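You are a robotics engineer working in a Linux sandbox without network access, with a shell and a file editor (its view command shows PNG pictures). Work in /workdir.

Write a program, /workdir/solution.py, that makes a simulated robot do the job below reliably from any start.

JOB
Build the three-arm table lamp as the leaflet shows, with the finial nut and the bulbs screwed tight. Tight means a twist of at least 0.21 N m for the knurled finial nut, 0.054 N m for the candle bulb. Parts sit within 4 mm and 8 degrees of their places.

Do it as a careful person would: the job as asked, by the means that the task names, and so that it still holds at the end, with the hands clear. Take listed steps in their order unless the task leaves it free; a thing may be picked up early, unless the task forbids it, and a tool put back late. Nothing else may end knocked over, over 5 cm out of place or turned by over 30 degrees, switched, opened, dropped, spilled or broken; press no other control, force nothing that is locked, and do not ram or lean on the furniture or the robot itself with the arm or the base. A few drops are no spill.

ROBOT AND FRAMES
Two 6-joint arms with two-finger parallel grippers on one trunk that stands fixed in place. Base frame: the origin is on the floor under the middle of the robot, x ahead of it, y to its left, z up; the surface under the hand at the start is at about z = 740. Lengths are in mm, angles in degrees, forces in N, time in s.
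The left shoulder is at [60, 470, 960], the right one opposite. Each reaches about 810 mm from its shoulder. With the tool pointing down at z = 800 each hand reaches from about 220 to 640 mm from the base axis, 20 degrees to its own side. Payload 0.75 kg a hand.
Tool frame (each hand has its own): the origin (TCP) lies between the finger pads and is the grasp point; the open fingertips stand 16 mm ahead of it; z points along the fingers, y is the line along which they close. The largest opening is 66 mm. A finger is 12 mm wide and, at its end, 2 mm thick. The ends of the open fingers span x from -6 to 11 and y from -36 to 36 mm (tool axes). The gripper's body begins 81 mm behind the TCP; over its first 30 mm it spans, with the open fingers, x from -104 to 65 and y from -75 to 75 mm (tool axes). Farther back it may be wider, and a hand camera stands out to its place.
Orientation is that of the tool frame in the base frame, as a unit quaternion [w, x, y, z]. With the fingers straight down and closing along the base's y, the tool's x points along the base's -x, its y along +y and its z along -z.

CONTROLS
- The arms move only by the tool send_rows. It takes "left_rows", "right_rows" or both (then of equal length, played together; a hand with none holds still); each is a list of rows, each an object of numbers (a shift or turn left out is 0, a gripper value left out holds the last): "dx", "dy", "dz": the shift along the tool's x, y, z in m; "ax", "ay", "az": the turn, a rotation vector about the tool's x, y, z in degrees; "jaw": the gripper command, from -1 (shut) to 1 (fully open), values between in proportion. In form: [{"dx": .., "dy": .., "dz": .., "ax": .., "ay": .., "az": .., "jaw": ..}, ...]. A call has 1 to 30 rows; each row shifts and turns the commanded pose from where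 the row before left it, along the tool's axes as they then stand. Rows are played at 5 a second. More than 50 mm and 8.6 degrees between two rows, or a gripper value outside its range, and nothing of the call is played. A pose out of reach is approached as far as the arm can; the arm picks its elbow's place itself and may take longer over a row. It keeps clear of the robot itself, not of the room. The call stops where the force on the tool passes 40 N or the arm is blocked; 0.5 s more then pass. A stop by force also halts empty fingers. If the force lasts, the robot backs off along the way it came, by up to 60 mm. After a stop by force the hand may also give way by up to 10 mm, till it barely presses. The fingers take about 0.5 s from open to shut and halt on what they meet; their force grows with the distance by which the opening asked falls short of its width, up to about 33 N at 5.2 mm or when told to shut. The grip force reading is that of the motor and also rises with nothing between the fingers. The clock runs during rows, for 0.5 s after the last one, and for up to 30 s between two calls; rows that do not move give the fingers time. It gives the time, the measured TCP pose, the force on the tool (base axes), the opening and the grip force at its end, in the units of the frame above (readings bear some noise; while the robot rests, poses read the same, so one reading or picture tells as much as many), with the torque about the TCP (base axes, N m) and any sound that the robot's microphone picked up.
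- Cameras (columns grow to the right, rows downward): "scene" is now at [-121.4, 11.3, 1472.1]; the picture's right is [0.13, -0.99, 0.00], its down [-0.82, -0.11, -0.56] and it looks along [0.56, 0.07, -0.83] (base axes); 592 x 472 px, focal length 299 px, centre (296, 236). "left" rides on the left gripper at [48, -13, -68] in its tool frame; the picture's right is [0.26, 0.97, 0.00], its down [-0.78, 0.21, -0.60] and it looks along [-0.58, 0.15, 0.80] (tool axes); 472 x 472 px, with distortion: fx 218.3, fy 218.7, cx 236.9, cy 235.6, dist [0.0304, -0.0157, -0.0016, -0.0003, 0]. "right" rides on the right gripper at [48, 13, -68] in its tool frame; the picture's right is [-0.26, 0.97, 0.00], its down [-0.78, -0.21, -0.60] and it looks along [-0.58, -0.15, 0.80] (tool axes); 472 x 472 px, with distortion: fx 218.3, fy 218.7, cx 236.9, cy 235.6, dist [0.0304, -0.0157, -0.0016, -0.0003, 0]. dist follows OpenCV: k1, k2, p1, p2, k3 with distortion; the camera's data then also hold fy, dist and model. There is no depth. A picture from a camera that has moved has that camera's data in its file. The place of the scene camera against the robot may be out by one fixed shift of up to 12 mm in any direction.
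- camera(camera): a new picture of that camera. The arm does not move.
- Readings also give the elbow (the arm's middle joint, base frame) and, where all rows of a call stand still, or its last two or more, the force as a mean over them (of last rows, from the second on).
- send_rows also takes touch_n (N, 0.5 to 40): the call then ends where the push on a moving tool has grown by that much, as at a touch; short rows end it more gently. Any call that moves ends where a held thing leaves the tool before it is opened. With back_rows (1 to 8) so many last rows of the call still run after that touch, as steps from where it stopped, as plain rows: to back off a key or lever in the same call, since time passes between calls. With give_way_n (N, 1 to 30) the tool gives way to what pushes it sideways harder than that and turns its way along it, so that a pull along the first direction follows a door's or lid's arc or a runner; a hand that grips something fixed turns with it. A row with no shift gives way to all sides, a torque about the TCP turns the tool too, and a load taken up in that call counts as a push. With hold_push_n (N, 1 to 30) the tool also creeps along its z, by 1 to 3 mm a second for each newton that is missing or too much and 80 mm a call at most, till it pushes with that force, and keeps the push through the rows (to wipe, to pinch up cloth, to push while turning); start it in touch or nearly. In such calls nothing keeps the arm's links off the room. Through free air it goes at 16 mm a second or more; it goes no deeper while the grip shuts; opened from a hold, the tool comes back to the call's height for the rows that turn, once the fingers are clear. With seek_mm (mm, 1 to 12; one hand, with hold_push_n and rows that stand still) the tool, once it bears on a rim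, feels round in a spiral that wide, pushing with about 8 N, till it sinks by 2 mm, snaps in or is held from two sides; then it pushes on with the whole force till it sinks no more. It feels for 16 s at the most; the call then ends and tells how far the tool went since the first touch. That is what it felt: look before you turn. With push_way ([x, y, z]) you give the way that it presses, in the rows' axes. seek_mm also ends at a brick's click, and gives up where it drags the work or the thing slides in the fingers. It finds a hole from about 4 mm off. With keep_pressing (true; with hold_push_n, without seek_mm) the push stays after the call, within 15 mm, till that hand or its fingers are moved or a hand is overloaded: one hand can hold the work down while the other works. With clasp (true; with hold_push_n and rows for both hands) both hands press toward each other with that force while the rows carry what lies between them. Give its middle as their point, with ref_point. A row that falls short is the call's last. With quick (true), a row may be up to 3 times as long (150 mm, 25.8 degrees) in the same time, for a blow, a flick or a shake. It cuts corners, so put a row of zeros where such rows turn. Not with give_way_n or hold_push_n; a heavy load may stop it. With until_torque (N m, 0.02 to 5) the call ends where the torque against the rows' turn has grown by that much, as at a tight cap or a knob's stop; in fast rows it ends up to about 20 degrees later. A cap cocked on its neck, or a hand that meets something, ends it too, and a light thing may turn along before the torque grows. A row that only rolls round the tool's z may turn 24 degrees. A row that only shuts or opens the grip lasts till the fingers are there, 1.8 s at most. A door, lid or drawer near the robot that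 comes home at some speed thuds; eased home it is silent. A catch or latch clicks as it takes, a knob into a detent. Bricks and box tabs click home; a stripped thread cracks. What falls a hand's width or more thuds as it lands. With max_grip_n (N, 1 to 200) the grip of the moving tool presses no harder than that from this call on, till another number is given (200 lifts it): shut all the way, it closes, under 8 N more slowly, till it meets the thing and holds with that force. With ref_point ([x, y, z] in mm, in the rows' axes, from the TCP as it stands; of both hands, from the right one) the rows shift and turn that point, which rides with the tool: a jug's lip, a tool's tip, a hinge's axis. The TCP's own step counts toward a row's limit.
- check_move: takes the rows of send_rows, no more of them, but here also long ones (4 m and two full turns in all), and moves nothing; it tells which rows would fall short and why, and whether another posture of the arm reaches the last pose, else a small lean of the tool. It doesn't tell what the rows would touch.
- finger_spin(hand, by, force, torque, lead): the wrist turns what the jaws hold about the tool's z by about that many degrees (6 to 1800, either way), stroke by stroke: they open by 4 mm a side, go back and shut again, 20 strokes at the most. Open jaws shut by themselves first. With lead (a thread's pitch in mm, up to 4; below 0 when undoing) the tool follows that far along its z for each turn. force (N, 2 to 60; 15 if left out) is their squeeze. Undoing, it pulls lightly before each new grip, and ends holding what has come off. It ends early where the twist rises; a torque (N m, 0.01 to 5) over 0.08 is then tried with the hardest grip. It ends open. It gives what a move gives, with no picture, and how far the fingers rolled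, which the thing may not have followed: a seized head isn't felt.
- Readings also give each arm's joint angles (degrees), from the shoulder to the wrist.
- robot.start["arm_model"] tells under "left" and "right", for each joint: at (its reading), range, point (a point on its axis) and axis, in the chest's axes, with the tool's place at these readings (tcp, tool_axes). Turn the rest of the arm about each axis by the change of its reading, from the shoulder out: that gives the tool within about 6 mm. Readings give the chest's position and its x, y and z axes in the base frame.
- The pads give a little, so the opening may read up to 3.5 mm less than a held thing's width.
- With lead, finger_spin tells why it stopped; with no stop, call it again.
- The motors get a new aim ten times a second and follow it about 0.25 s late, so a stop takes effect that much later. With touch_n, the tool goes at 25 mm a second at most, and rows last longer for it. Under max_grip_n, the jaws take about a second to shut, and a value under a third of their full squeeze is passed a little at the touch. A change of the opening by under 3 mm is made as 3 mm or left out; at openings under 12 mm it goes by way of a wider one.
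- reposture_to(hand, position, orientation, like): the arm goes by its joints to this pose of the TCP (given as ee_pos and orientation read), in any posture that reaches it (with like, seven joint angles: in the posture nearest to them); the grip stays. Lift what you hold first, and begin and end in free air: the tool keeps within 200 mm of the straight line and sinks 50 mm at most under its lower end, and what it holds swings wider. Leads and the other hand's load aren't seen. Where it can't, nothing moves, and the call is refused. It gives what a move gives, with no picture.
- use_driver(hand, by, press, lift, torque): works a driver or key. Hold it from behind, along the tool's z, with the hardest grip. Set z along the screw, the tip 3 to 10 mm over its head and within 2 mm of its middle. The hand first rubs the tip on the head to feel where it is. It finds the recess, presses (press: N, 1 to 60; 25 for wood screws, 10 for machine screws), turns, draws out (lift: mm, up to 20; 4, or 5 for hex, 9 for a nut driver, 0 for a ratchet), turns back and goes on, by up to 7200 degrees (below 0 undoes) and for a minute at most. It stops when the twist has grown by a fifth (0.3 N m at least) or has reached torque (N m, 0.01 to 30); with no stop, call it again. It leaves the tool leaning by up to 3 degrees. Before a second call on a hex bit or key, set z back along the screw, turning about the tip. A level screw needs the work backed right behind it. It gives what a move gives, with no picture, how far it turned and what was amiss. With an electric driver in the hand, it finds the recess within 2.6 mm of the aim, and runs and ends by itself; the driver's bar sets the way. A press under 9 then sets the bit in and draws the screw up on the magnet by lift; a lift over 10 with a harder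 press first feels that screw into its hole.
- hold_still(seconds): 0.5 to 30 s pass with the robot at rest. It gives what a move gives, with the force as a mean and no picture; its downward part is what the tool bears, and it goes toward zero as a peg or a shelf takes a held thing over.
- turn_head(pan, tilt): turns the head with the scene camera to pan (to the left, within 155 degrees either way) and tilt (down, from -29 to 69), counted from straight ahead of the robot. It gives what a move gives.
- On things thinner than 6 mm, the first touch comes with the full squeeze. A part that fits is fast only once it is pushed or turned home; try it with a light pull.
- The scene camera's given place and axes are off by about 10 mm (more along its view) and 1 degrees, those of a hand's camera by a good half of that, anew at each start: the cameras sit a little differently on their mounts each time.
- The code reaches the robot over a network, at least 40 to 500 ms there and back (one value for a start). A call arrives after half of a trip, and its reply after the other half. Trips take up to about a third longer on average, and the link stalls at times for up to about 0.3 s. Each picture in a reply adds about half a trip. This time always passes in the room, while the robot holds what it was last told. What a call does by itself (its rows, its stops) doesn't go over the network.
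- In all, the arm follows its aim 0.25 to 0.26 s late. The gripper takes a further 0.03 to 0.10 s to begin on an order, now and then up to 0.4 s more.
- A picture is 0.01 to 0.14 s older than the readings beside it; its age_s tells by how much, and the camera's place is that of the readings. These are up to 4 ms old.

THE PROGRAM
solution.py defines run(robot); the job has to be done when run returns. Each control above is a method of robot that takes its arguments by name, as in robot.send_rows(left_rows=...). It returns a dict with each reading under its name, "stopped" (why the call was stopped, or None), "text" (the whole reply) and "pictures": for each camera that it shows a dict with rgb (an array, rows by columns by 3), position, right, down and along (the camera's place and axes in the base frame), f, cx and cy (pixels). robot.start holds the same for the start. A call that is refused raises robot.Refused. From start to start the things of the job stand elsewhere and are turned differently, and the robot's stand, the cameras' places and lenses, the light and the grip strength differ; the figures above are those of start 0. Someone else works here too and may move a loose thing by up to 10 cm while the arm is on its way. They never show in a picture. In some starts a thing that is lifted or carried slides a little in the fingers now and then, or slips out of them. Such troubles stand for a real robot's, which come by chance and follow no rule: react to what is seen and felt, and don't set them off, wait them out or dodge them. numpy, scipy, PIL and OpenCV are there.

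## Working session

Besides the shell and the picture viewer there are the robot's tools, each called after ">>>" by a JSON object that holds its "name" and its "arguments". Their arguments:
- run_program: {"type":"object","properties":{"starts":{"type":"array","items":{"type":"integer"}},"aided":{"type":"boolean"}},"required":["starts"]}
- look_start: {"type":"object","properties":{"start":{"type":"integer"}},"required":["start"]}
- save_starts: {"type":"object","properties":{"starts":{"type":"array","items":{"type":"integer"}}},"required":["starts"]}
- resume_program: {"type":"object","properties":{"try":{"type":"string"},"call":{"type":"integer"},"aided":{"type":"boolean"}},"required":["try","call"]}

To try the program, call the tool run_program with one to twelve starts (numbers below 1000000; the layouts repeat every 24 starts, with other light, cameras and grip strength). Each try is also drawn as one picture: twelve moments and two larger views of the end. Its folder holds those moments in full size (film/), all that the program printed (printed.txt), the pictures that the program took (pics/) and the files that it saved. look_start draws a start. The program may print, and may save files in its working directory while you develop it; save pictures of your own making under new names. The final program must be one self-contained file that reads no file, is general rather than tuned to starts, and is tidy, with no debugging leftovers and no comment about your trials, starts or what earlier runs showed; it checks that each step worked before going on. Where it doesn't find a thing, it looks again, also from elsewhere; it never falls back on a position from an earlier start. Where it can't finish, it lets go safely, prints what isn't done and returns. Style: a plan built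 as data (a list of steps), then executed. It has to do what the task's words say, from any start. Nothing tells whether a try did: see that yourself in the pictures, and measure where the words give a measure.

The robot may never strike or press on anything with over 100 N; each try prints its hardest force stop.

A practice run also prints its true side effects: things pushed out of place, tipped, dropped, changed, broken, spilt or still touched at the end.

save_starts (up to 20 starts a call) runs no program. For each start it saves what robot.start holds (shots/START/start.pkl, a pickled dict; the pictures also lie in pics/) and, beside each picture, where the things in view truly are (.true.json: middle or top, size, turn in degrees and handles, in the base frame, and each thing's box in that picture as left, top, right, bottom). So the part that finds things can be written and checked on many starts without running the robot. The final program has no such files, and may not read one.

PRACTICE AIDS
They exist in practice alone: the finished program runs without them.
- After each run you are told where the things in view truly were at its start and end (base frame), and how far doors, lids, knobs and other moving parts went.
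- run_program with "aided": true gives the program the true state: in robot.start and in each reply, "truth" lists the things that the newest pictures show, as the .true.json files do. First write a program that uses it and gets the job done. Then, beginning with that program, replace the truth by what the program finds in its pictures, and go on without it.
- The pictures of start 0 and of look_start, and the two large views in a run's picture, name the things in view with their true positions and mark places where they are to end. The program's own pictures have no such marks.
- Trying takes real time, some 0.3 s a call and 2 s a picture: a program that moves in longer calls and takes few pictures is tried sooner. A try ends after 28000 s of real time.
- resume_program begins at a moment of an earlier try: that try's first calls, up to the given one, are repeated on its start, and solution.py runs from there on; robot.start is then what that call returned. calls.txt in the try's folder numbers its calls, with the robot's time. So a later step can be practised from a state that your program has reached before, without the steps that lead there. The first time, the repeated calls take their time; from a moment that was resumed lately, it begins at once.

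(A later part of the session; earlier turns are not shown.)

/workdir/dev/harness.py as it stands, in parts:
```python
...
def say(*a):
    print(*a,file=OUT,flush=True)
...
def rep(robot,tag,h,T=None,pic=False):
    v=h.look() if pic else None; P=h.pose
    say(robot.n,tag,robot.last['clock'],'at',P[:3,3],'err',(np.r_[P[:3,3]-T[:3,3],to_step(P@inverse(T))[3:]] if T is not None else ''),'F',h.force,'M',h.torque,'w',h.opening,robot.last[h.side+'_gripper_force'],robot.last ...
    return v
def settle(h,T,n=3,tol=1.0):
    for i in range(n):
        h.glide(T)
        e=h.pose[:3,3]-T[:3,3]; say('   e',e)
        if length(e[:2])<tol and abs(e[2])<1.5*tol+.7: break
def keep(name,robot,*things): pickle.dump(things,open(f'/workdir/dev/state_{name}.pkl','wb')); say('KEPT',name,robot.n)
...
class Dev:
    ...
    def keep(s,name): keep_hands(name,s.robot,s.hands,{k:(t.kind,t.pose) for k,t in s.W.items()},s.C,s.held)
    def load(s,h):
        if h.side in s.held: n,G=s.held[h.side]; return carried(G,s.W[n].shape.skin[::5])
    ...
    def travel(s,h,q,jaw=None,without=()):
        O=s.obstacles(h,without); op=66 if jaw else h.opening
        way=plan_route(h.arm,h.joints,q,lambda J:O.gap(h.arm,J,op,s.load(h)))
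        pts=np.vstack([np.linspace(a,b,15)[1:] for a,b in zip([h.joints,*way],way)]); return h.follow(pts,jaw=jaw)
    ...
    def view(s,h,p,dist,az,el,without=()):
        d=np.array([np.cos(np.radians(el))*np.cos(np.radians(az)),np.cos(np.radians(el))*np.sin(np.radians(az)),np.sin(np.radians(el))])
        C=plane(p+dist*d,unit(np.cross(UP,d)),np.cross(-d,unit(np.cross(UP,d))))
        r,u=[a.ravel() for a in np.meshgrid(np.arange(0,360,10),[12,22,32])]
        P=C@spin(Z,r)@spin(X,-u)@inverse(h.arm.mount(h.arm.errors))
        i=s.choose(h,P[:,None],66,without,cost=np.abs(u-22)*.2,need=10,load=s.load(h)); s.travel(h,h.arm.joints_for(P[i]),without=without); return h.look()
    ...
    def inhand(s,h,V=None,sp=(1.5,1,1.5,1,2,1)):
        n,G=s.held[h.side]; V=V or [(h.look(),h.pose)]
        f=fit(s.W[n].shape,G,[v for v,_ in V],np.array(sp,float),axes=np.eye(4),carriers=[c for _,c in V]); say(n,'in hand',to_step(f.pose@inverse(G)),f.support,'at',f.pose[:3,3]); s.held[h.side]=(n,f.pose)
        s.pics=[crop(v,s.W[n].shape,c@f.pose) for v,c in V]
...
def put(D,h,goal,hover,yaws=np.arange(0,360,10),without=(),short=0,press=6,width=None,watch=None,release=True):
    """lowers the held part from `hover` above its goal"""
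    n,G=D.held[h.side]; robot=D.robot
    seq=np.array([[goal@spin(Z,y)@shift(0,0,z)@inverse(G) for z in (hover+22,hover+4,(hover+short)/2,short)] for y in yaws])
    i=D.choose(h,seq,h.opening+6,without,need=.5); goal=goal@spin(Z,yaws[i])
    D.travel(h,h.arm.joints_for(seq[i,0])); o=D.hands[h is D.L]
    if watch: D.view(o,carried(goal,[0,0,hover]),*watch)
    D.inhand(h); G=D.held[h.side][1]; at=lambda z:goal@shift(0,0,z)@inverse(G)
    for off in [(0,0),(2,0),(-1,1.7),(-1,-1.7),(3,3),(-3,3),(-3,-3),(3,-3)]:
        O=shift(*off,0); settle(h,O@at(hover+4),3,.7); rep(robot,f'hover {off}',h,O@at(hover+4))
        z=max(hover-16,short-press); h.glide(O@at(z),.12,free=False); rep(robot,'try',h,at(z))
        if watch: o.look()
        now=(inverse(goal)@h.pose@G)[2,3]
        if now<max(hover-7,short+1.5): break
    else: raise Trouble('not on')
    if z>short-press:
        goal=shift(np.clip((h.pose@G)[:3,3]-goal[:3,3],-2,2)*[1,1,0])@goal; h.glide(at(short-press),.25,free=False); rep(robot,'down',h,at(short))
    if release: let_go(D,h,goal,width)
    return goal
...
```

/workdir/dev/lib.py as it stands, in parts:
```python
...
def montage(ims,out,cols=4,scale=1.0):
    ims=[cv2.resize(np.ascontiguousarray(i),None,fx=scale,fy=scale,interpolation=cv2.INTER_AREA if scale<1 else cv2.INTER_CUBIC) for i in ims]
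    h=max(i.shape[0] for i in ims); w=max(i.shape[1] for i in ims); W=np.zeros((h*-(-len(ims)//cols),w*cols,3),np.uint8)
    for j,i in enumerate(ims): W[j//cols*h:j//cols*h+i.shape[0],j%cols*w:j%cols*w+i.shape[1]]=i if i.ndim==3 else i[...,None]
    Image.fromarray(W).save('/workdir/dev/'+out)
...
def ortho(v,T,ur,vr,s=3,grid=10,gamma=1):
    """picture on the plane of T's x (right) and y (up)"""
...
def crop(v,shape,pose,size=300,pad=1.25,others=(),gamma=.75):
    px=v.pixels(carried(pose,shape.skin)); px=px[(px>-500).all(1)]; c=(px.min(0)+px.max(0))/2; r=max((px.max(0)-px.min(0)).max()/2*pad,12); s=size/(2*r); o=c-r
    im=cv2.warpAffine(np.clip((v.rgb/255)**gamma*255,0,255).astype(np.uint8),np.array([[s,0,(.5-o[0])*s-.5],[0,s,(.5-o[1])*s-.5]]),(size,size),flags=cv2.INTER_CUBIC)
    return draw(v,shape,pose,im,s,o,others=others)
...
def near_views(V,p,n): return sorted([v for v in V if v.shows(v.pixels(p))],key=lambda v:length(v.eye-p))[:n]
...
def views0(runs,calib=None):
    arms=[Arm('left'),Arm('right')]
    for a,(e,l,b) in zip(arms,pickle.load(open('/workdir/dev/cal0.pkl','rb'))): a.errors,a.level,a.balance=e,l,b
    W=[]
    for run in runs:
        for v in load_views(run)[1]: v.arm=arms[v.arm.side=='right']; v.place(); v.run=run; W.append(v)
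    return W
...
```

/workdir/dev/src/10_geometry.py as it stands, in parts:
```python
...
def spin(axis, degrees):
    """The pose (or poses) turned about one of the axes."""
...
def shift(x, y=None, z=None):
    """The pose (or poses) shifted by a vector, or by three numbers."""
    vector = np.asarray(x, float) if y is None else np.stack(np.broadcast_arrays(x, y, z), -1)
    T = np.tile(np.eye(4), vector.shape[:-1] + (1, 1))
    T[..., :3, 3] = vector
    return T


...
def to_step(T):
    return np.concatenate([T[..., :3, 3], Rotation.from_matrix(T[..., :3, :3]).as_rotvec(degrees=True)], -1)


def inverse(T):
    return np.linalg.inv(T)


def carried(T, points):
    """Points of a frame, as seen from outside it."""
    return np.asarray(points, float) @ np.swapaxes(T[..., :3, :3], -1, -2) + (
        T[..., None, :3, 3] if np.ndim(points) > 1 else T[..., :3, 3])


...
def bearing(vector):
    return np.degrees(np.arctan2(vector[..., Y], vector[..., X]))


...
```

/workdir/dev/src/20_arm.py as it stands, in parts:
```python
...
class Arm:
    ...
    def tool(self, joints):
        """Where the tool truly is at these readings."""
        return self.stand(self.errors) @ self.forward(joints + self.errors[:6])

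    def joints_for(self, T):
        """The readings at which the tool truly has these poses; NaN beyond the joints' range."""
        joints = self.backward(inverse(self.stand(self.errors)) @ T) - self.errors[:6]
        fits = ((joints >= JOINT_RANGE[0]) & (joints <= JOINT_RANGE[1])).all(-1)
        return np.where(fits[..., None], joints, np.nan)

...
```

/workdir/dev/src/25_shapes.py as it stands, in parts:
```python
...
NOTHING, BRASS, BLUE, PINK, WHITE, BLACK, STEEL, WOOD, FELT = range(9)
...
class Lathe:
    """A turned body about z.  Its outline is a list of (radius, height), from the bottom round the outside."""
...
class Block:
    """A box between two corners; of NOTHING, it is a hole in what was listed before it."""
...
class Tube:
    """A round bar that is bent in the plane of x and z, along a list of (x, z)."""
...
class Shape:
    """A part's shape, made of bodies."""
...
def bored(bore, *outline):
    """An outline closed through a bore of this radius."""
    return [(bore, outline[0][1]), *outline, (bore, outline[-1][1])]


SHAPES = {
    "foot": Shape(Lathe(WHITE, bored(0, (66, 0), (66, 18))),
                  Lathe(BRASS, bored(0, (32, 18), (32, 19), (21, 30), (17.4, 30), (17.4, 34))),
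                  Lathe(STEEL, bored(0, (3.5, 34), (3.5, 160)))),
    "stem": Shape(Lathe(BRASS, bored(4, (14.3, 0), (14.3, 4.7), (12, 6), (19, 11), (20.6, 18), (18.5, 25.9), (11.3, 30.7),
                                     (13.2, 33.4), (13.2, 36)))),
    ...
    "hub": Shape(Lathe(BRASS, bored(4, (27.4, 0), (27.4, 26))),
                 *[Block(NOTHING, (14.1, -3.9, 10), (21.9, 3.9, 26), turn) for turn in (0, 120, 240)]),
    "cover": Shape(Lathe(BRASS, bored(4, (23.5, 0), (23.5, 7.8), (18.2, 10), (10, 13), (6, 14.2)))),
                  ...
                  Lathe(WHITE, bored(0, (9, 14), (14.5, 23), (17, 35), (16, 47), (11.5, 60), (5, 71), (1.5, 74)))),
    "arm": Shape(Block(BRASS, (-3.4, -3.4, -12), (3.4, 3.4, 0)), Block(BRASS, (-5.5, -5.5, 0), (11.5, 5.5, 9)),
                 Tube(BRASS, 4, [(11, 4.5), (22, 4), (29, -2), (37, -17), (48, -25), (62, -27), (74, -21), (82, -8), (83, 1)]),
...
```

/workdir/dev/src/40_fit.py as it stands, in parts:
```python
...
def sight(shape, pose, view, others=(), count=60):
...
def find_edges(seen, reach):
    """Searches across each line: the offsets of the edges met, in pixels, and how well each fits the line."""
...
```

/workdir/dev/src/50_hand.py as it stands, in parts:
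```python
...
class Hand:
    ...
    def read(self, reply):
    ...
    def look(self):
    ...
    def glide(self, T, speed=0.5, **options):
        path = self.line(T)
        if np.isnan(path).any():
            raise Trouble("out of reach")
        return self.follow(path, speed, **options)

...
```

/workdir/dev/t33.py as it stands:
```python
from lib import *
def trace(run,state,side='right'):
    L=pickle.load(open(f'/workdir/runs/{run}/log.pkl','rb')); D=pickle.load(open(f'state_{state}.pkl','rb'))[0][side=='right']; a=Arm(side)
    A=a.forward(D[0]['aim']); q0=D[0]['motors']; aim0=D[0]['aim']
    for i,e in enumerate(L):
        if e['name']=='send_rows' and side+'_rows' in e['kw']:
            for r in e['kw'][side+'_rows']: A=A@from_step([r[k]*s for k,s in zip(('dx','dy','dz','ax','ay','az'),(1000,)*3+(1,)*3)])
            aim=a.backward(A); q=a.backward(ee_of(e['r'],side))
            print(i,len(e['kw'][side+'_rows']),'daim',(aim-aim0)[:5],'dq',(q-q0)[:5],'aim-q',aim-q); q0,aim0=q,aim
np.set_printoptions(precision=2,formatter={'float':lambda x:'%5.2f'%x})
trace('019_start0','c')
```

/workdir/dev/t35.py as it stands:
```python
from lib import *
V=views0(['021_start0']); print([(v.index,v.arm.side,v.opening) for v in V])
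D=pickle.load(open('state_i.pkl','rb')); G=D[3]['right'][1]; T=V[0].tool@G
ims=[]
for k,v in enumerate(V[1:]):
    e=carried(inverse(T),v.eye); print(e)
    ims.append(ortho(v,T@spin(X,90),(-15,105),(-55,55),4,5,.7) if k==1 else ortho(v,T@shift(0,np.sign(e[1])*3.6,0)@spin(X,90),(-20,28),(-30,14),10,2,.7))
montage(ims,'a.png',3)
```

View /workdir/dev/a.png

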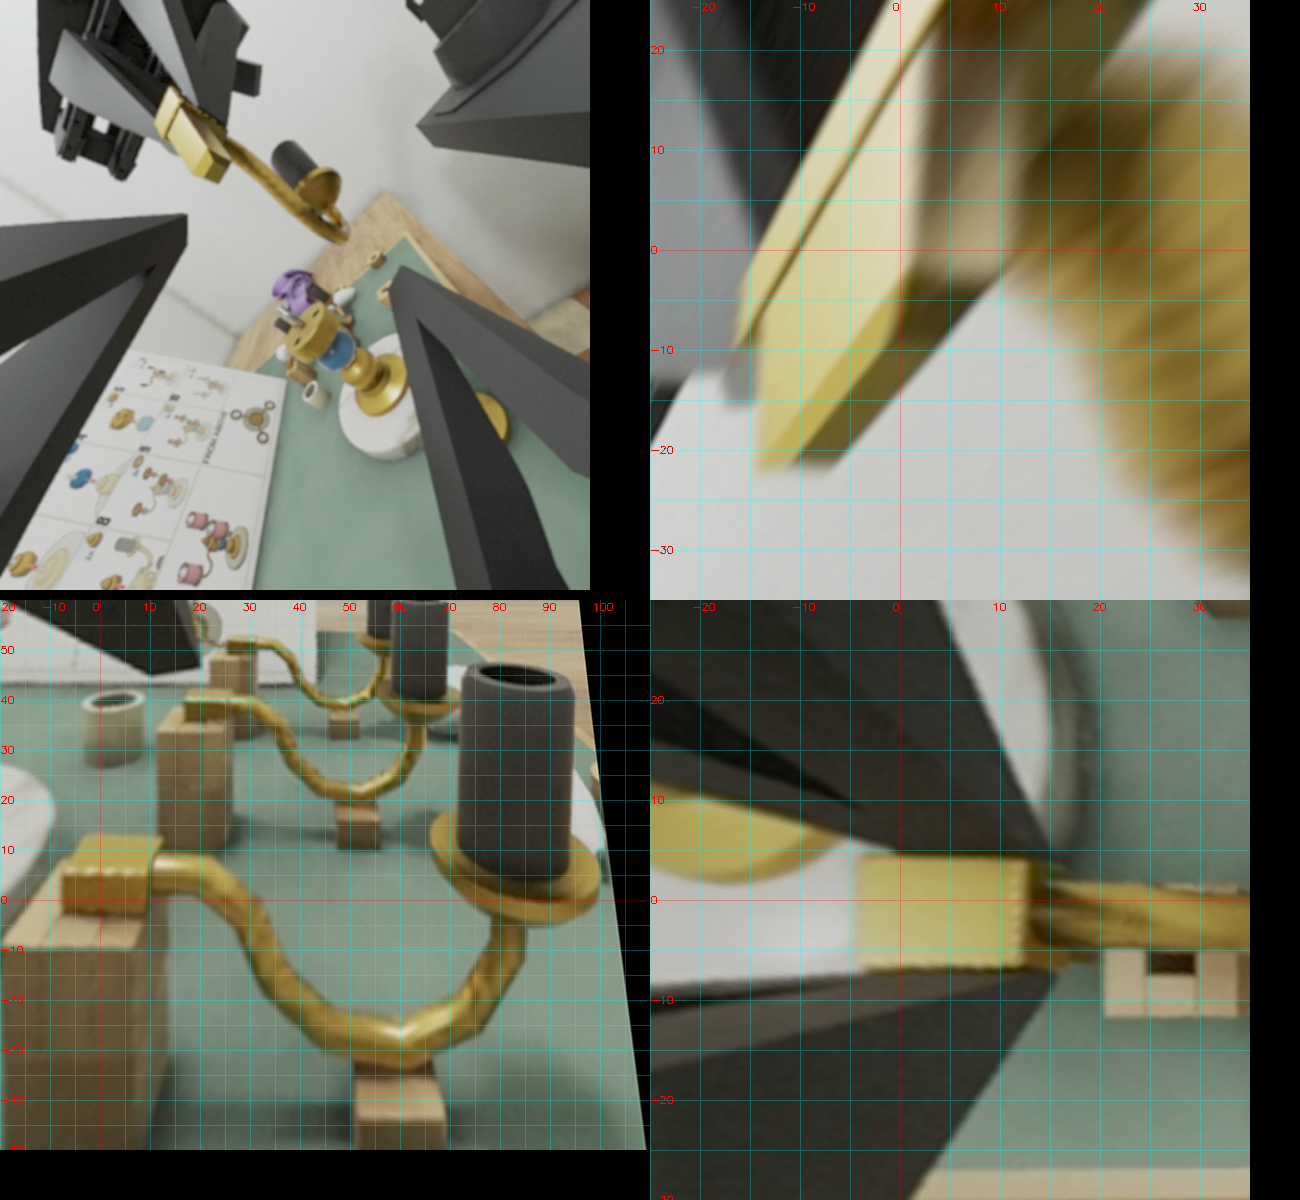

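```bash
cd /workdir/dev; sed -i "s/state_i/state_h/" t35.py; cat >> t35.py <<'E'
for v in V: print(v.joints)
E
python t35.py && python t33.py >/dev/null; python - <<'E'
import pickle
L=pickle.load(open('/workdir/runs/021_start0/log.pkl','rb'))
for i,e in enumerate(L):
    if e['name']=='send_rows': print(i,len(e['kw'].get('left_rows',[])),e['r']['clock'],e['r']['stopped'],e['r']['left_joint angles'],[l for l in e['r']['text'].split('\n') if not l.startswith(('left','right','chest','head','clock'))])
E
```

```text
[(2, 'right', 11.0), (4, 'left', 66.0), (6, 'left', 66.0), (9, 'left', 66.0), (13, 'left', 66.0), (16, 'left', 66.0)]
[-29.73 -87.19  -6.63]
[  -8.7  -140.93   11.63]
[-29.47 -71.1  -68.49]
[ 24.4  -91.79 -13.77]
[ -16.69 -320.93 -122.52]
[60.33 17.35 76.06 -3.77 81.53 41.67]
[ 47.88  37.42 100.3  120.33  74.39 -31.72]
[ 47.55  15.47 109.99  97.15  55.59 -78.63]
[ 49.55  57.13  82.2  131.81 100.4  -71.07]
[  84.34   29.58  108.42 -133.29   62.71   33.84]
[ 74.26  26.3  118.34 -44.65  78.75  48.61]
1 0 352.5 None [29.1, -17.4, 0.0, 113.1, -2.7, 82.7, 27.8] []
3 28 360.2 None [47.9, 37.4, 0.0, 100.1, 120.2, 74.2, -31.3] []
5 22 366.6 None [47.6, 15.6, 0.0, 109.7, 97.1, 55.6, -78.3] []
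7 25 373.8 None [28.9, -17.4, 0.0, 113.5, -2.5, 83.4, 26.9] []
8 28 380.6 None [49.5, 57.1, 0.0, 82.0, 131.8, 100.3, -70.7] []
10 28 388.3 None [28.8, -18.5, 0.0, 114.2, -2.6, 83.2, 27.5] []
11 30 395.6 None [91.4, 18.2, 0.0, 130.6, -129.5, 72.6, 40.9] []
12 6 397.8 None [84.2, 29.5, 0.0, 108.3, -133.5, 62.4, 34.0] []
14 30 403.9 None [74.3, 26.2, 0.0, 118.3, -44.8, 78.8, 48.6] []
15 19 405.2 None [74.3, 26.2, 0.0, 118.3, -44.8, 78.8, 48.6] []
```

View /workdir/dev/a.png

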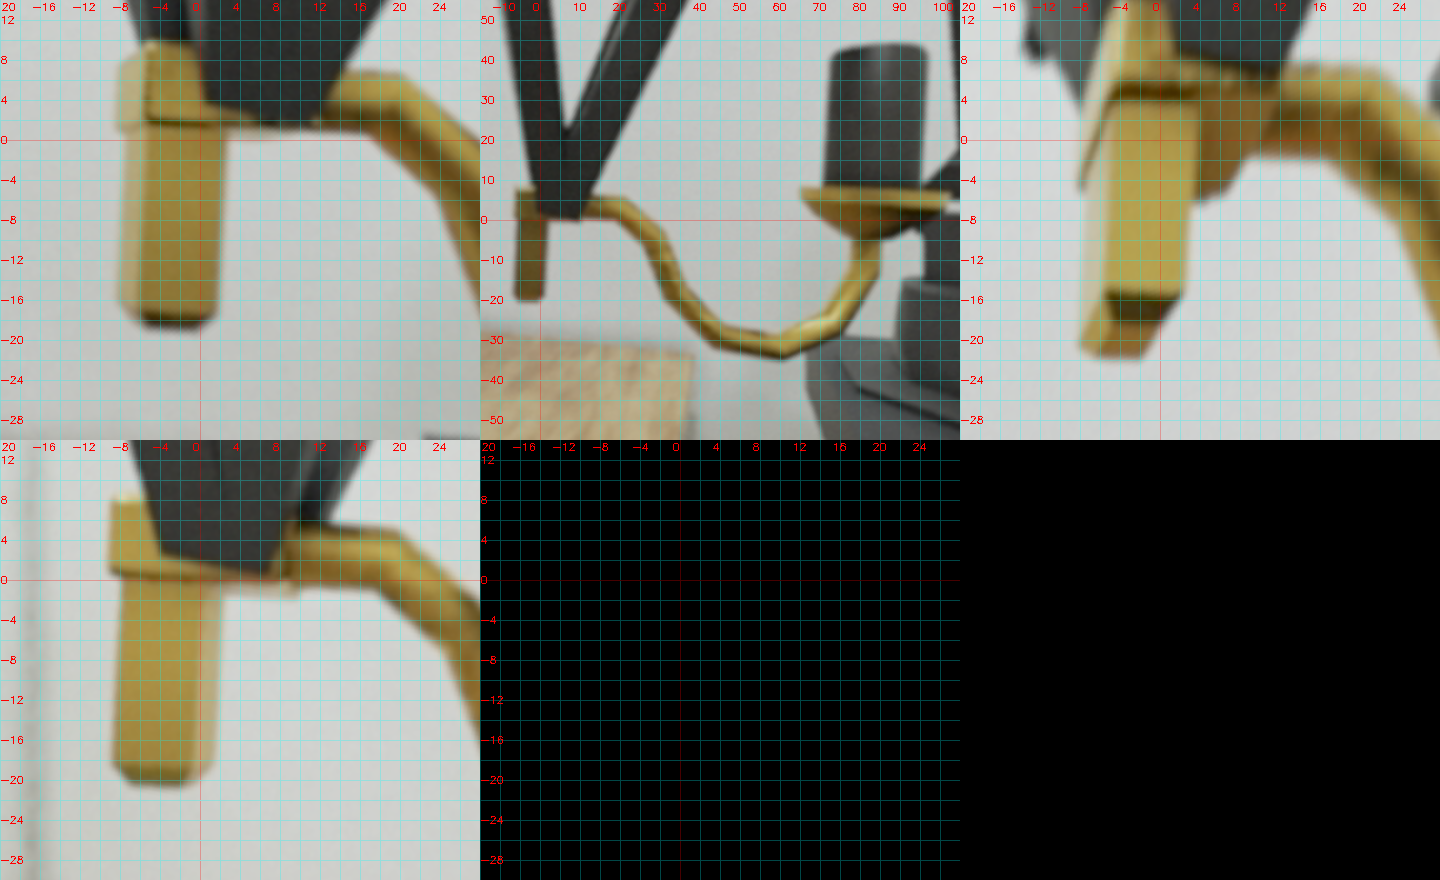

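```bash
cd /workdir/dev; python - <<'E'
import pickle
L=pickle.load(open('/workdir/runs/021_start0/log.pkl','rb'))
for i in (14,15): print([l for l in L[i]['r']['text'].split('\n') if not any(k in l[:30] for k in ('_ee','_ori','_wrist','_torq','_grip','_elb','chest','head'))], [k for k in L[i]['r'] if k not in L[3]['r']])
E
cat > t36.py <<'E'
from lib import *
V=views0(['021_start0']); D=pickle.load(open('state_h.pkl','rb')); G=D[3]['right'][1]
def arm_shape(bends,cup,sock,R=3.0):
    return Shape(Block(BRASS,(-3.85,-3.85,-19.3),(3.85,3.85,0)),Block(BRASS,(-2.5,-2.5,-20.8),(2.5,2.5,-19.3)),Block(BRASS,(-5.5,-5.5,0),(12,5.5,7)),Tube(BRASS,R,bends),Lathe(BRASS,cup,(sock,0,0)),Lathe(BLACK,[(0,10),(11,10),(11,47),(7,47),(7,34),(0,34)],(sock,0,0)))
S=arm_shape([(12,3.5),(20,3.5),(27.5,-3.5),(34.5,-17),(45,-27),(61,-29),(75,-22),(82,-10),(83,-1)],bored(0,(4,-2),(17.5,7.5),(17.5,10)),83)
T=V[0].tool@G@shift(-1.5,0,.5)@spin(Y,2.5)
f=fit(S,T,V[:5],np.array([2,2,2,2,2,2.])); print(to_step(inverse(T)@f.pose),f.support)
W=views0(['020_start0']); A=D[1]['arm0'][1]; g=fit(S,A,W[2:6],np.array([2,2,2,2,2,2.])); print(g.pose,g.support)
W5=views0(['005_start0','008_start0']); A1=shift(478,-216,794)@spin(Z,-90); N=near_views(W5,carried(A1,[60,0,0]),4); g1=fit(S,A1,N,np.array([2,2,2,2,2,2.])); print(g1.pose,g1.support)
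montage([crop(v,S,f.pose,460,1.05) for v in V[1:3]]+[crop(v,S,g.pose,460,1.05) for v in W[2:4]]+[crop(v,S,g1.pose,460,1.05) for v in N[:2]],'a.png',3)
E
python t36.py
```

```text
['clock: 403.9', 'left_joint angles: [74.3, 26.2, 0.0, 118.3, -44.8, 78.8, 48.6]', "left hand out of reach, approached as far as the arm can: row 21 (row 21: the arm would meet the robot's body; short by 13.0 mm and 6.0 degrees)", 'right_joint angles: [60.6, 17.8, 0.0, 75.8, -4.0, 81.5, 42.1]', "left joints allow a turn about the tool's z of: [10.0, -120.0]"] ['left hand out of reach, approached as far as the arm can']
['clock: 405.2', 'left_joint angles: [74.3, 26.2, 0.0, 118.3, -44.8, 78.8, 48.6]', "left hand out of reach, approached as far as the arm can: row 1 (row 1: the arm would meet the robot's body; short by 17.0 mm and 7.0 degrees)", 'right_joint angles: [60.6, 17.8, 0.0, 75.8, -4.0, 81.5, 42.1]', "left joints allow a turn about the tool's z of: [10.0, -120.0]"] ['left hand out of reach, approached as far as the arm can']
[ 0.29 -0.79  1.19 -1.29  1.01  0.09] 0.17106598023137548
[[   0.02    1.      0.03  383.01]
 [  -1.      0.02   -0.02 -216.23]
 [  -0.02   -0.03    1.    796.02]
 [   0.      0.      0.      1.  ]] 0.31467844719675236
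[[   0.01    1.     -0.01  478.45]
 [  -1.      0.01    0.   -216.42]
 [   0.      0.01    1.    794.97]
 [   0.      0.      0.      1.  ]] 0.2791082944023456
```

View /workdir/dev/a.png

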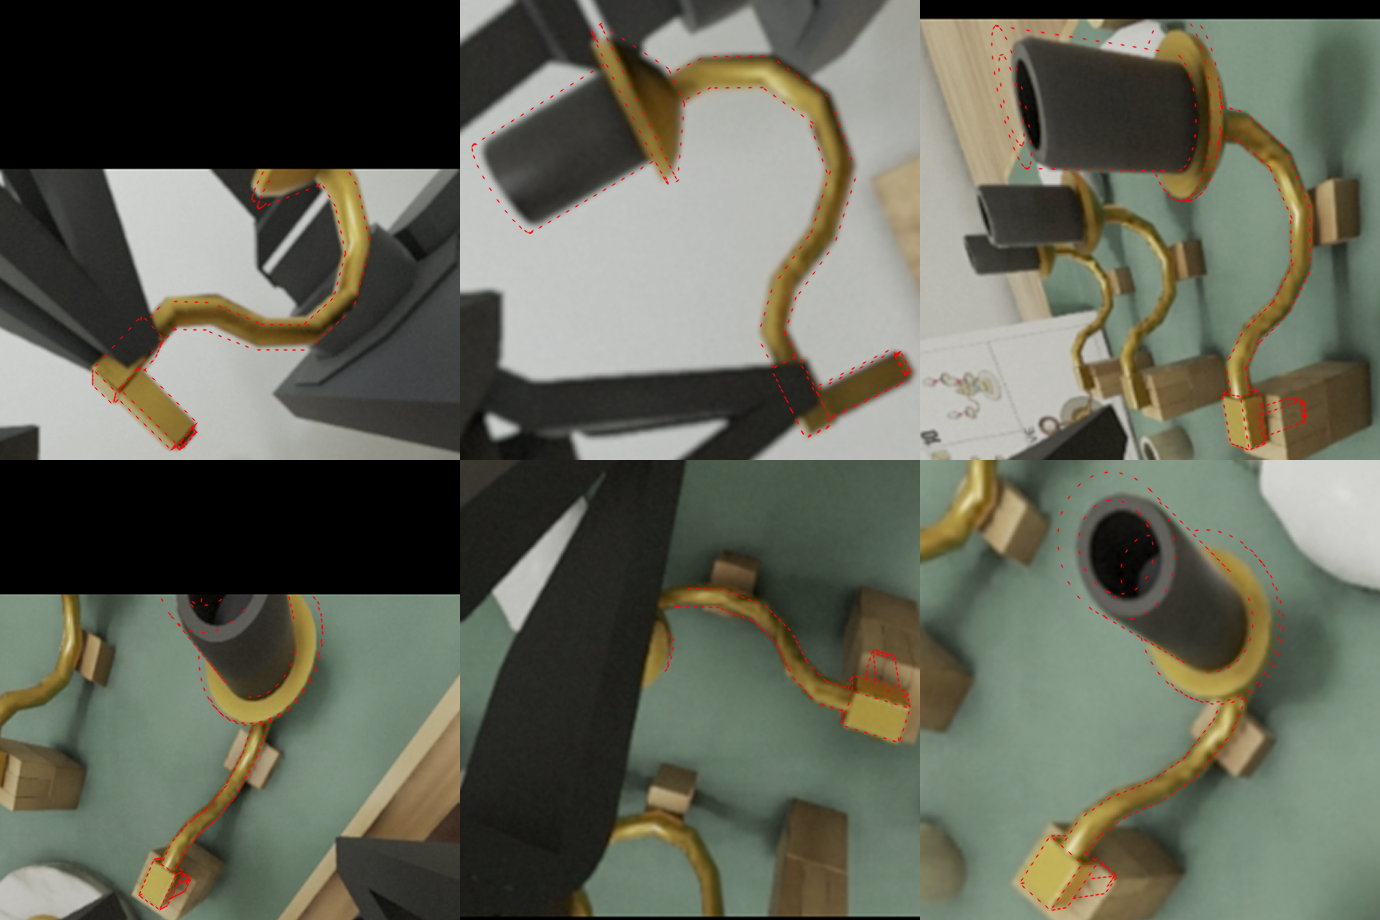

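```bash
cd /workdir/dev; cat >> lib.py <<'E'
def score(shape,cases,w=.8):
    t=n=0
    for pose,views in cases:
        for v in views:
            s=sight(shape,pose,v,count=100)
            if len(s.points)>3: pl,wo=find_edges(s,3); t+=(wo*np.exp(-.5*(pl/w)**2)).max(1).sum(); n+=len(pl)
    return t/n
def tune_params(make,p,cases,spread,steps=(1,.5,.25),ws=(1.5,1,.8),only=None):
    p=dict(p)
    for st,w in zip(steps,ws):
        S=make(**p); cases=[(fit(S,T,V,np.array(spread,float),reaches=(3,1.5)).pose,V) for T,V in cases]; best=score(S,cases,w)
        for k in only or p:
            for sg in(1,-1):
                moved=False
                for _ in range(4):
                    q=dict(p); q[k]=round(p[k]+sg*st,3); sc=score(make(**q),cases,w)
                    if sc<=best: break
                    p,best,moved=q,sc,True
                if moved: break
        print(round(best,3),p,flush=True)
    return p,cases
E
cat > t36.py <<'E'
from lib import *
V=views0(['021_start0']); D=pickle.load(open('state_h.pkl','rb')); G=D[3]['right'][1]
def make(s,sr,top,br,cr,c1,c0,cb,R,z0,x1,x2,z2,x3,z3,x4,z4,x5,z5,x6,z6,x7,z7,bh,b0,b1):
    return Shape(Block(BRASS,(-3.85,-3.85,-19.3),(3.85,3.85,0)),Block(BRASS,(-2.5,-2.5,-20.8),(2.5,2.5,-19.3)),Block(BRASS,(b0,-5.5,0),(b1,5.5,bh)),Tube(BRASS,R,[(b1,z0),(x1,z0),(x2,z2),(x3,z3),(x4,z4),(x5,z5),(x6,z6),(x7,z7),(s,cb)]),Lathe(BRASS,bored(0,(4,cb),(cr,c0),(cr,c1)),(s,0,0)),Lathe(BLACK,[(0,c1),(sr,c1),(sr,top),(br,top),(br,top-13),(0,top-13)],(s,0,0)))
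p=dict(s=82,sr=10,top=45,br=6.6,cr=16,c1=9,c0=7,cb=-1,R=3.2,z0=3.5,x1=20,x2=27.5,z2=-3.5,x3=34.5,z3=-17,x4=45,z4=-26,x5=61,z5=-28,x6=75,z6=-21,x7=81,z7=-10,bh=7,b0=-5.5,b1=12)
cases=[(V[0].tool@G@shift(-1.3,-.8,1.5)@spin(Y,3.5),V[1:3])]
W=views0(['020_start0']); cases.append((shift(383,-216,795)@spin(Z,-89),W[2:5]))
W5=views0(['005_start0','008_start0','006_start0'])
for x in(383,478,573): A1=shift(x,-216,795)@spin(Z,-90); cases.append((A1,near_views(W5,carried(A1,[70,0,10]),4)))
p,cases=tune_params(make,p,cases,[2,2,2,1,1,2],steps=(1,.6,.3,.2),ws=(1.5,1.2,.9,.8)); S=make(**p)
for T,_ in cases: print(T[:3,3],to_step(T@spin(Z,90))[3:])
montage([crop(v,S,T,400,1.05) for T,W in cases for v in W[:2]][:8],'a.png',4)
E
time OPENBLAS_NUM_THREADS=1 python t36.py
```

```text
0.45 {'s': 82, 'sr': 10, 'top': 44, 'br': 6.6, 'cr': 16, 'c1': 10, 'c0': 8, 'cb': -2, 'R': 3.2, 'z0': 3.5, 'x1': 21, 'x2': 29.5, 'z2': -2.5, 'x3': 34.5, 'z3': -17, 'x4': 45, 'z4': -27, 'x5': 62, 'z5': -29, 'x6': 75, 'z6': -22, 'x7': 81, 'z7': -10, 'bh': 7, 'b0': -5.5, 'b1': 12}
0.437 {'s': 82, 'sr': 10, 'top': 44, 'br': 7.2, 'cr': 16, 'c1': 10, 'c0': 7.4, 'cb': -2.6, 'R': 3.2, 'z0': 3.5, 'x1': 21, 'x2': 29.5, 'z2': -4.3, 'x3': 35.7, 'z3': -17, 'x4': 45, 'z4': -27, 'x5': 61.4, 'z5': -29, 'x6': 75, 'z6': -22.6, 'x7': 81, 'z7': -10, 'bh': 7, 'b0': -4.9, 'b1': 11.4}
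0.406 {'s': 82, 'sr': 10, 'top': 44, 'br': 7.2, 'cr': 15.7, 'c1': 10, 'c0': 7.1, 'cb': -2.6, 'R': 3.5, 'z0': 3.5, 'x1': 21, 'x2': 29.8, 'z2': -4.3, 'x3': 35.7, 'z3': -17, 'x4': 45, 'z4': -27, 'x5': 61.4, 'z5': -29, 'x6': 75, 'z6': -22.6, 'x7': 81, 'z7': -10, 'bh': 6.7, 'b0': -4.9, 'b1': 11.4}
0.392 {'s': 82, 'sr': 10, 'top': 44, 'br': 7.2, 'cr': 15.7, 'c1': 10, 'c0': 7.1, 'cb': -2.8, 'R': 3.5, 'z0': 3.3, 'x1': 21.2, 'x2': 29.8, 'z2': -4.3, 'x3': 35.7, 'z3': -17, 'x4': 45, 'z4': -27, 'x5': 61.4, 'z5': -29, 'x6': 75, 'z6': -22.6, 'x7': 81.2, 'z7': -10, 'bh': 6.9, 'b0': -4.9, 'b1': 11.4}
[301.17 -55.38 999.45] [  3.8   -0.55 -70.02]
[ 383.38 -215.91  795.76] [0.77 0.66 0.37]
[ 383.29 -215.77  795.72] [1.46 0.28 0.28]
[ 478.86 -216.17  795.16] [0.68 0.18 0.13]
[ 573.64 -216.57  794.9 ] [0.54 0.34 0.18]
real	0m50.624s
user	0m50.262s
sys	0m0.320s
```

```bash
cd /workdir/dev; python - <<'E'
s=open('src/25_shapes.py').read()
i=s.index('    "arm": Shape(')
s=s[:i]+'''    "arm": Shape(Block(BRASS, (-3.85, -3.85, -19.3), (3.85, 3.85, 0)), Block(BRASS, (-2.5, -2.5, -20.8), (2.5, 2.5, -19.3)),
                 Block(BRASS, (-5, -5.5, 0), (11.4, 5.5, 7)),
                 Tube(BRASS, 3.5, [(11.4, 3.4), (21.2, 3.4), (29.8, -4.3), (35.7, -17), (45, -27), (61.4, -29), (75, -22.6),
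                                   (81.2, -10), (82, -2.8)]),
                 Lathe(BRASS, bored(0, (4, -2.8), (15.7, 7.1), (15.7, 10)), (82, 0, 0)),
                 Lathe(BLACK, [(0, 10), (10, 10), (10, 44), (7.2, 44), (7.2, 31), (0, 31)], (82, 0, 0))),
}
'''
s=s.replace("(14.1, -3.9, 10), (21.9, 3.9, 26)","(13.9, -4.1, 4), (22.1, 4.1, 26)")
open('src/25_shapes.py','w').write(s)
s=open('lib.py').read()
s=s.replace("px=px[(px>-500).all(1)]; c=","px=px[(px>-500).all(1)]; px=px if len(px) else np.zeros((1,2)); c=")
open('lib.py','w').write(s)
E
cd ..; cat > solution.py <<'E'
exec(open('/workdir/dev/harness.py').read())
def experiment(robot):
    D=Dev(robot,'h'); L,R=D.hands; n,G=D.held['right']; H=D.W['hub'].pose
    for k in(1,2): D.W[f'arm{k}'].pose[2,3]=795.3
    goals=[H@spin(Z,a)@shift(18,0,26) for a in(0,120,240)]; goal=goals[2]; say([bearing(g[:3,0]) for g in goals])
    D.travel(R,R.arm.joints_for(shift(0,0,45)@goal@inverse(G))); settle(R,shift(0,0,28)@goal@inverse(G),1); V=[(R.look(),R.pose)]
    V.append((D.view(L,carried(goal,[0,0,10]),130,160,12),R.pose)); D.inhand(R,V,(1.5,1,1.5,1.5,3,1)); pics=D.pics+[crop(v,SHAPES['hub'],H) for v,_ in V]
    G=D.held['right'][1]; at=lambda z:goal@shift(0,0,z)@inverse(G); D.keep('j')
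    for off in [(0,0),(1.5,0),(0,1.5),(-1.5,0),(0,-1.5),(2.5,0),(0,2.5),(-2.5,0),(0,-2.5),(0,0)]:
        O=shift(*off,0); settle(R,O@at(25),3,.7); rep(robot,f'hover {off}',R,at(25),1)
        R.glide(O@at(8),.1,free=False); rep(robot,'   try',R,at(21)); L.look()
        R.glide(shift(0,0,30-(inverse(goal)@R.pose@G)[2,3])@R.pose,.15)
    D.inhand(R,[(R.look(),R.pose),(L.look(),R.pose)]); montage(pics+D.pics,'b.png',3,1.3); D.keep('k')
E
```

```text
(no output)
```

>>> {"name": "resume_program", "arguments": {"try": "020_start0", "call": 147, "aided": true}}

```text
start 0: the program ran to its end; ended at 348 s after 0 calls; force stops 0; side effects: lamp arm0 is still touched; picture: runs/022_start0/film.png
truly, at the start (base frame, mm): lamp foot middle [513.0, -50.0, 829.0], turned -90.0 degrees; brass stem middle [365.0, -169.0, 767.0], turned 66.0 degrees; china bead middle [400.0, 21.0, 764.0], turned -114.0 degrees; lamp hub middle [423.0, 100.0, 762.0], turned -90.0 degrees; hub cover middle [373.0, -42.0, 756.0], turned -90.0 degrees; lamp arm middle [383.0, -262.0, 800.0], turned -90.0 degrees; drip pan middle [329.0, 180.0, 755.0], turned 77.0 degrees; candle sleeve middle [541.0, 77.0, 763.0], turned 12.0 degrees; tulip shade middle [408.0, 246.0, 783.0], turned 79.0 degrees; lamp arm middle [478.0, -262.0, 800.0], turned -90.0 degrees; drip pan middle [488.0, 188.0, 755.0], turned -90.0 degrees; candle sleeve middle [488.0, 91.0, 763.0], turned 56.0 degrees; tulip shade middle [380.0, 382.0, 774.0], turned -44.0 degrees; lamp arm middle [573.0, -262.0, 800.0], turned -90.0 degrees; drip pan middle [583.0, 188.0, 755.0], turned -90.0 degrees; candle sleeve middle [543.0, -159.0, 763.0], turned -45.0 degrees
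truly, at the end (base frame, mm): lamp foot middle [434.0, -109.0, 829.0], turned -83.0 degrees; brass stem middle [434.0, -109.0, 803.0], turned 170.0 degrees; china bead middle [434.0, -109.0, 836.0], turned 171.0 degrees; lamp hub middle [434.0, -110.0, 864.0], turned -170.0 degrees; hub cover middle [373.0, -42.0, 756.0], turned -90.0 degrees; lamp arm middle [329.0, -26.0, 975.0], turned -90.0 degrees; drip pan middle [329.0, 180.0, 755.0], turned 77.0 degrees; candle sleeve middle [541.0, 77.0, 763.0], turned 12.0 degrees; tulip shade middle [408.0, 246.0, 783.0], turned 79.0 degrees; lamp arm middle [479.0, -262.0, 800.0], turned -89.0 degrees; drip pan middle [488.0, 188.0, 755.0], turned -90.0 degrees; candle sleeve middle [488.0, 91.0, 763.0], turned 56.0 degrees; tulip shade middle [380.0, 382.0, 774.0], turned -44.0 degrees; lamp arm middle [574.0, -262.0, 800.0], turned -89.0 degrees; drip pan middle [583.0, 188.0, 755.0], turned -90.0 degrees; candle sleeve middle [543.0, -159.0, 763.0], turned -45.0 degrees
^^^^^^^^^^^^^^^
  File "<string>", line 80, in travel
  File "/workdir/dev/src/45_room.py", line 84, in plan_route
    at_ends = gap_at(ends)
  File "<string>", line 80, in <lambda>
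  File "/workdir/dev/src/45_room.py", line 60, in gap
    gaps = np.minimum(gaps, self.tree.query(forearm, distance_upper_bound=enough + LINK_RADIUS)[0].min(1) - LINK_RADIUS)
                            ~~~~~~~~~~~~~~~^^^^^^^^^^^^^^^^^^^^^^^^^^^^^^^^^^^^^^^^^^^^^^^^^^^^
  File "scipy/spatial/_ckdtree.pyx", line 794, in scipy.spatial._ckdtree.cKDTree.query
ValueError: 'x' must be finite, check for nan or inf values
```

```bash
cd /workdir; cut -c1-170 runs/022_start0/out.txt
```

```text
[np.float64(-170.76613713659168), np.float64(-50.76613713659124), np.float64(69.23386286340866)]
Traceback (most recent call last):
  File "<string>", line 23, in run
  File "solution.py", line 6, in experiment
    D.travel(R,R.arm.joints_for(shift(0,0,45)@goal@inverse(G))); settle(R,shift(0,0,28)@goal@inverse(G),1); V=[(R.look(),R.pose)]
    ~~~~~~~~^^^^^^^^^^^^^^^^^^^^^^^^^^^^^^^^^^^^^^^^^^^^^^^^^^^
  File "<string>", line 80, in travel
  File "/workdir/dev/src/45_room.py", line 84, in plan_route
    at_ends = gap_at(ends)
  File "<string>", line 80, in <lambda>
  File "/workdir/dev/src/45_room.py", line 60, in gap
    gaps = np.minimum(gaps, self.tree.query(forearm, distance_upper_bound=enough + LINK_RADIUS)[0].min(1) - LINK_RADIUS)
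                            ~~~~~~~~~~~~~~~^^^^^^^^^^^^^^^^^^^^^^^^^^^^^^^^^^^^^^^^^^^^^^^^^^^^
  File "scipy/spatial/_ckdtree.pyx", line 794, in scipy.spatial._ckdtree.cKDTree.query
ValueError: 'x' must be finite, check for nan or inf values
```

```bash
cd /workdir; sed -i 's/goal=goals\[2\]; say(\[bearing(g\[:3,0\]) for g in goals\])/J=[R.arm.joints_for(shift(0,0,45)@g@inverse(G)) for g in goals]; say(J); goal=[g for g,j in zip(goals,J) if not np.isnan(j).any()][-1]; say(bearing(goal[:3,0]))/; s/130,160,12/150,125,12/' solution.py; cd dev; python - <<'E'
from lib import *
D=pickle.load(open('state_h.pkl','rb')); G=D[3]['right'][1]; H=D[1]['hub'][1]; a=Arm('right'); a.__dict__.update(D[0][1][1])
for k in(0,120,240): print(a.joints_for(shift(0,0,45)@H@spin(Z,k)@shift(18,0,26)@inverse(G)))
E
```

```text
[45.52 25.9  77.16 -3.82 71.88 40.2 ]
[ 34.65  36.54  58.99  15.3   88.85 -94.01]
[nan nan nan nan nan nan]
```

>>> {"name": "resume_program", "arguments": {"try": "020_start0", "call": 147, "aided": true}}

```text
start 0: the program ran to its end; ended at 503 s after 74 calls; force stops 0; side effects: lamp arm0 is still touched; picture: runs/023_start0/film.png
truly, at the start (base frame, mm): lamp foot middle [513.0, -50.0, 829.0], turned -90.0 degrees; brass stem middle [365.0, -169.0, 767.0], turned 66.0 degrees; china bead middle [400.0, 21.0, 764.0], turned -114.0 degrees; lamp hub middle [423.0, 100.0, 762.0], turned -90.0 degrees; hub cover middle [373.0, -42.0, 756.0], turned -90.0 degrees; lamp arm middle [383.0, -262.0, 800.0], turned -90.0 degrees; drip pan middle [329.0, 180.0, 755.0], turned 77.0 degrees; candle sleeve middle [541.0, 77.0, 763.0], turned 12.0 degrees; tulip shade middle [408.0, 246.0, 783.0], turned 79.0 degrees; lamp arm middle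 [478.0, -262.0, 800.0], turned -90.0 degrees; drip pan middle [488.0, 188.0, 755.0], turned -90.0 degrees; candle sleeve middle [488.0, 91.0, 763.0], turned 56.0 degrees; tulip shade middle [380.0, 382.0, 774.0], turned -44.0 degrees; lamp arm middle [573.0, -262.0, 800.0], turned -90.0 degrees; drip pan middle [583.0, 188.0, 755.0], turned -90.0 degrees; candle sleeve middle [543.0, -159.0, 763.0], turned -45.0 degrees
truly, at the end (base frame, mm): lamp foot middle [432.0, -106.0, 829.0], turned -83.0 degrees; brass stem middle [432.0, -106.0, 803.0], turned 171.0 degrees; china bead middle [432.0, -106.0, 836.0], turned 172.0 degrees; lamp hub middle [432.0, -106.0, 864.0], turned -174.0 degrees; hub cover middle [372.0, -40.0, 756.0], turned -90.0 degrees; lamp arm middle [467.0, -149.0, 883.0], turned -51.0 degrees; drip pan middle [329.0, 180.0, 755.0], turned 77.0 degrees; candle sleeve middle [541.0, 77.0, 763.0], turned 12.0 degrees; tulip shade middle [408.0, 246.0, 783.0], turned 79.0 degrees; lamp arm middle [480.0, -262.0, 800.0], turned -89.0 degrees; drip pan middle [488.0, 188.0, 755.0], turned -90.0 degrees; candle sleeve middle [488.0, 91.0, 763.0], turned 56.0 degrees; tulip shade middle [380.0, 382.0, 774.0], turned -44.0 degrees; lamp arm middle [575.0, -262.0, 800.0], turned -89.0 degrees; drip pan middle [583.0, 188.0, 755.0], turned -90.0 degrees; candle sleeve middle [542.0, -159.0, 763.0], turned -45.0 degrees
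```

```bash
cd /workdir; cut -c1-170 runs/023_start0/out.txt
```

```text
[array([45.52, 25.9 , 77.16, -3.82, 71.88, 40.2 ]), array([ 34.65,  36.54,  58.99,  15.3 ,  88.85, -94.01]), array([nan, nan, nan, nan, nan, nan])]
-50.76613713659124
   e [-1.44 -0.97  1.08]
chose (np.float64(6.399856137921823), np.int64(47), np.float64(12.0)) [ 50.21  36.04  95.57 137.23  30.67 -92.27]
arm0 in hand [-0.18  1.23 -1.41  0.1  -1.27  0.05] 0.29893938350151333 at [-0.83  0.3  16.96]
KEPT j 5
   e [-0.11 -0.04  0.43]
7 hover (0, 0) 363.9 at [ 448.32 -125.95  918.81] err [ 0.03 -0.    0.41 -0.06  0.39  0.06] F [-5.3 -3.8 -1.5] M [ 0.08  0.03 -0.01] w 11.0 33.0 None {}
8    try 368.0 at [ 453.52 -131.19  907.92] err [ 5.23 -5.25 -6.47  0.   -0.91 -0.49] F [ 2.6 -0.9 12.2] M [-0.05  0.25  0.05] w 11.0 32.7 None {}
   e [ 0.43 -0.93 -2.48]
   e [-0.64 -0.3   1.87]
   e [-0.15 -0.   -0.04]
14 hover (1.5, 0) 378.6 at [ 449.88 -125.82  918.7 ] err [ 1.59  0.12  0.3   0.16 -0.05 -0.15] F [-3.6 -2.   0.6] M [-0.01  0.19  0.05] w 11.0 33.1 None {}
15    try 382.6 at [ 451.05 -126.16  907.44] err [ 2.76 -0.22 -6.96  0.16 -0.32  0.13] F [-0.9 -1.7  9.7] M [-0.06  0.22  0.06] w 11.0 32.9 None {}
   e [ 2.13 -1.32  5.55]
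   e [ 0.37 -2.64 -6.6 ]
   e [ 0.94 -2.03  1.11]
21 hover (0, 1.5) 393.2 at [ 448.86 -126.58  919.43] err [ 0.56 -0.64  1.03 -0.09 -0.25 -0.09] F [ 1.1 -0.2 -5.3] M [ 0.12 -0.11 -0.04] w 11.0 32.7 None {}
22    try 397.3 at [ 450.26 -126.17  905.35] err [ 1.97 -0.22 -9.05  0.05 -0.19  0.15] F [ 1.8 -3.   9.1] M [-0.13  0.14  0.1 ] w 11.0 33.3 None {}
   e [ 1.09 -1.94  3.23]
   e [ 0.36 -2.53 -3.87]
   e [ 2.45 -0.76  0.94]
28 hover (-1.5, 0) 407.7 at [ 449.26 -126.61  919.4 ] err [ 0.97 -0.67  1.   -0.15 -0.1  -0.38] F [ 3.3 -1.5 -3. ] M [-0.01  0.08 -0.01] w 11.0 32.7 None {}
29    try 411.8 at [ 448.02 -127.71  904.11] err [ -0.27  -1.77 -10.28  -0.2   -0.21  -0.02] F [ 3.5 -2.3  8.9] M [-0.18  0.16  0.01] w 11.0 33.3 None {}
   e [-1.17 -1.74  1.11]
   e [1.77 0.7  0.88]
   e [1.85 0.36 0.11]
35 hover (0, -1.5) 422.4 at [ 450.29 -127.03  918.45] err [ 2.   -1.09  0.05  0.35 -0.1  -0.68] F [ 3.7 -2.3  4.5] M [ 0.05 -0.18 -0.08] w 11.0 33.3 None {}
36    try 426.4 at [ 449.15 -128.4   900.83] err [  0.86  -2.45 -13.56  -0.36   0.2    0.07] F [ 3.5 -2.1  5.7] M [-0.04  0.14  0.01] w 11.0 32.9 None {}
   e [-0.32 -0.72 -0.84]
   e [-0.15 -0.47 -0.74]
41 hover (2.5, 0) 434.9 at [ 450.56 -126.54  917.69] err [ 2.27 -0.59 -0.7   0.03  0.41 -0.01] F [ 9.1  1.6 -2.8] M [-0.2   0.07  0.08] w 11.0 33.2 None {}
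42    try 439.0 at [ 452.12 -124.92  904.66] err [ 3.83  1.03 -9.73  0.58 -0.85 -0.1 ] F [ 5.6 -0.2  2.7] M [ 0.    0.16 -0.03] w 11.0 32.8 None {}
   e [ 2.09 -0.8   3.39]
   e [ 1.7  -2.94 -0.89]
   e [ 1.2  -3.16 -0.93]
48 hover (0, 2.5) 449.4 at [ 449.39 -126.75  917.46] err [ 1.09 -0.8  -0.93 -0.28  0.27 -0.19] F [ 6.7 -0.4 -2.7] M [-0.1  -0.09  0.  ] w 11.0 33.2 None {}
49    try 453.4 at [ 450.41 -126.31  901.41] err [  2.12  -0.37 -12.98  -0.18  -0.03   0.08] F [ 1.5 -6.2  3.8] M [-0.1   0.1   0.02] w 11.0 33.0 None {}
   e [ 1.96 -1.18  3.4 ]
   e [ 1.17 -1.69  0.19]
   e [ 1.24 -1.51 -0.27]
55 hover (-2.5, 0) 464.2 at [ 447.11 -127.22  917.76] err [-1.18 -1.27 -0.63 -0.28  0.15 -0.04] F [-3.8 -9.4 -0.2] M [-0.09 -0.27 -0.04] w 11.0 33.4 None {}
56    try 468.1 at [ 447.61 -127.35  900.86] err [ -0.68  -1.4  -13.54   0.11  -0.04   0.04] F [ 3.4 -6.   2.6] M [-0.12  0.   -0.03] w 11.0 33.0 None {}
   e [-0.51  1.9   0.22]
   e [-1.48  1.27 -0.46]
   e [-1.09  1.85 -0.04]
62 hover (0, -2.5) 478.8 at [ 447.25 -126.61  918.69] err [-1.04 -0.67  0.29 -0.15  0.13  0.45] F [-2.  -6.2 -0.2] M [ 0.06 -0.13 -0.01] w 11.0 33.2 None {}
63    try 482.9 at [ 446.97 -127.15  902.09] err [ -1.32  -1.2  -12.31   0.02   0.32   0.13] F [ 3.3 -2.4  3.3] M [-0.15  0.07  0.03] w 11.0 32.3 None {}
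   e [-1.55 -0.69  1.54]
   e [2.5  3.57 0.29]
   e [-1.83 -0.66  1.32]
69 hover (0, 0) 493.6 at [ 446.46 -126.75  919.79] err [-1.83 -0.8   1.4  -0.14  0.17 -0.11] F [ 7.9  1.7 -2.6] M [-0.04 -0.24 -0.05] w 11.0 32.4 None {}
70    try 497.7 at [ 448.99 -125.05  899.85] err [  0.7    0.9  -14.54   0.14   0.28   0.17] F [ 3.5 -1.2  7.2] M [-0.12  0.1   0.08] w 11.0 32.1 None {}
arm0 in hand [-0.88  1.1  -0.61 -0.31  1.78  0.31] 0.14774251523639167 at [-1.18  1.49 16.36]
KEPT k 74
```

```bash
cd /workdir/dev; cat > t37.py <<'E'
from lib import *
V=[v for v in views0(['023_start0']) if v.arm.side=='left']; D=pickle.load(open('state_j.pkl','rb')); H=D[1]['hub'][1]; g=H@spin(Z,120)@shift(18,0,26)
ims=[]
for v in V[:12]:
    im=ortho(v,g@spin(X,90),(-35,65),(-25,50),3.5,0,.7); cv2.putText(im,str(v.index),(5,20),0,.7,(255,0,0),2); ims.append(im)
print(carried(inverse(g),V[0].eye)); montage(ims,'a.png',4)
E
python t37.py
```

```text
[-146.71   10.55   39.19]
```

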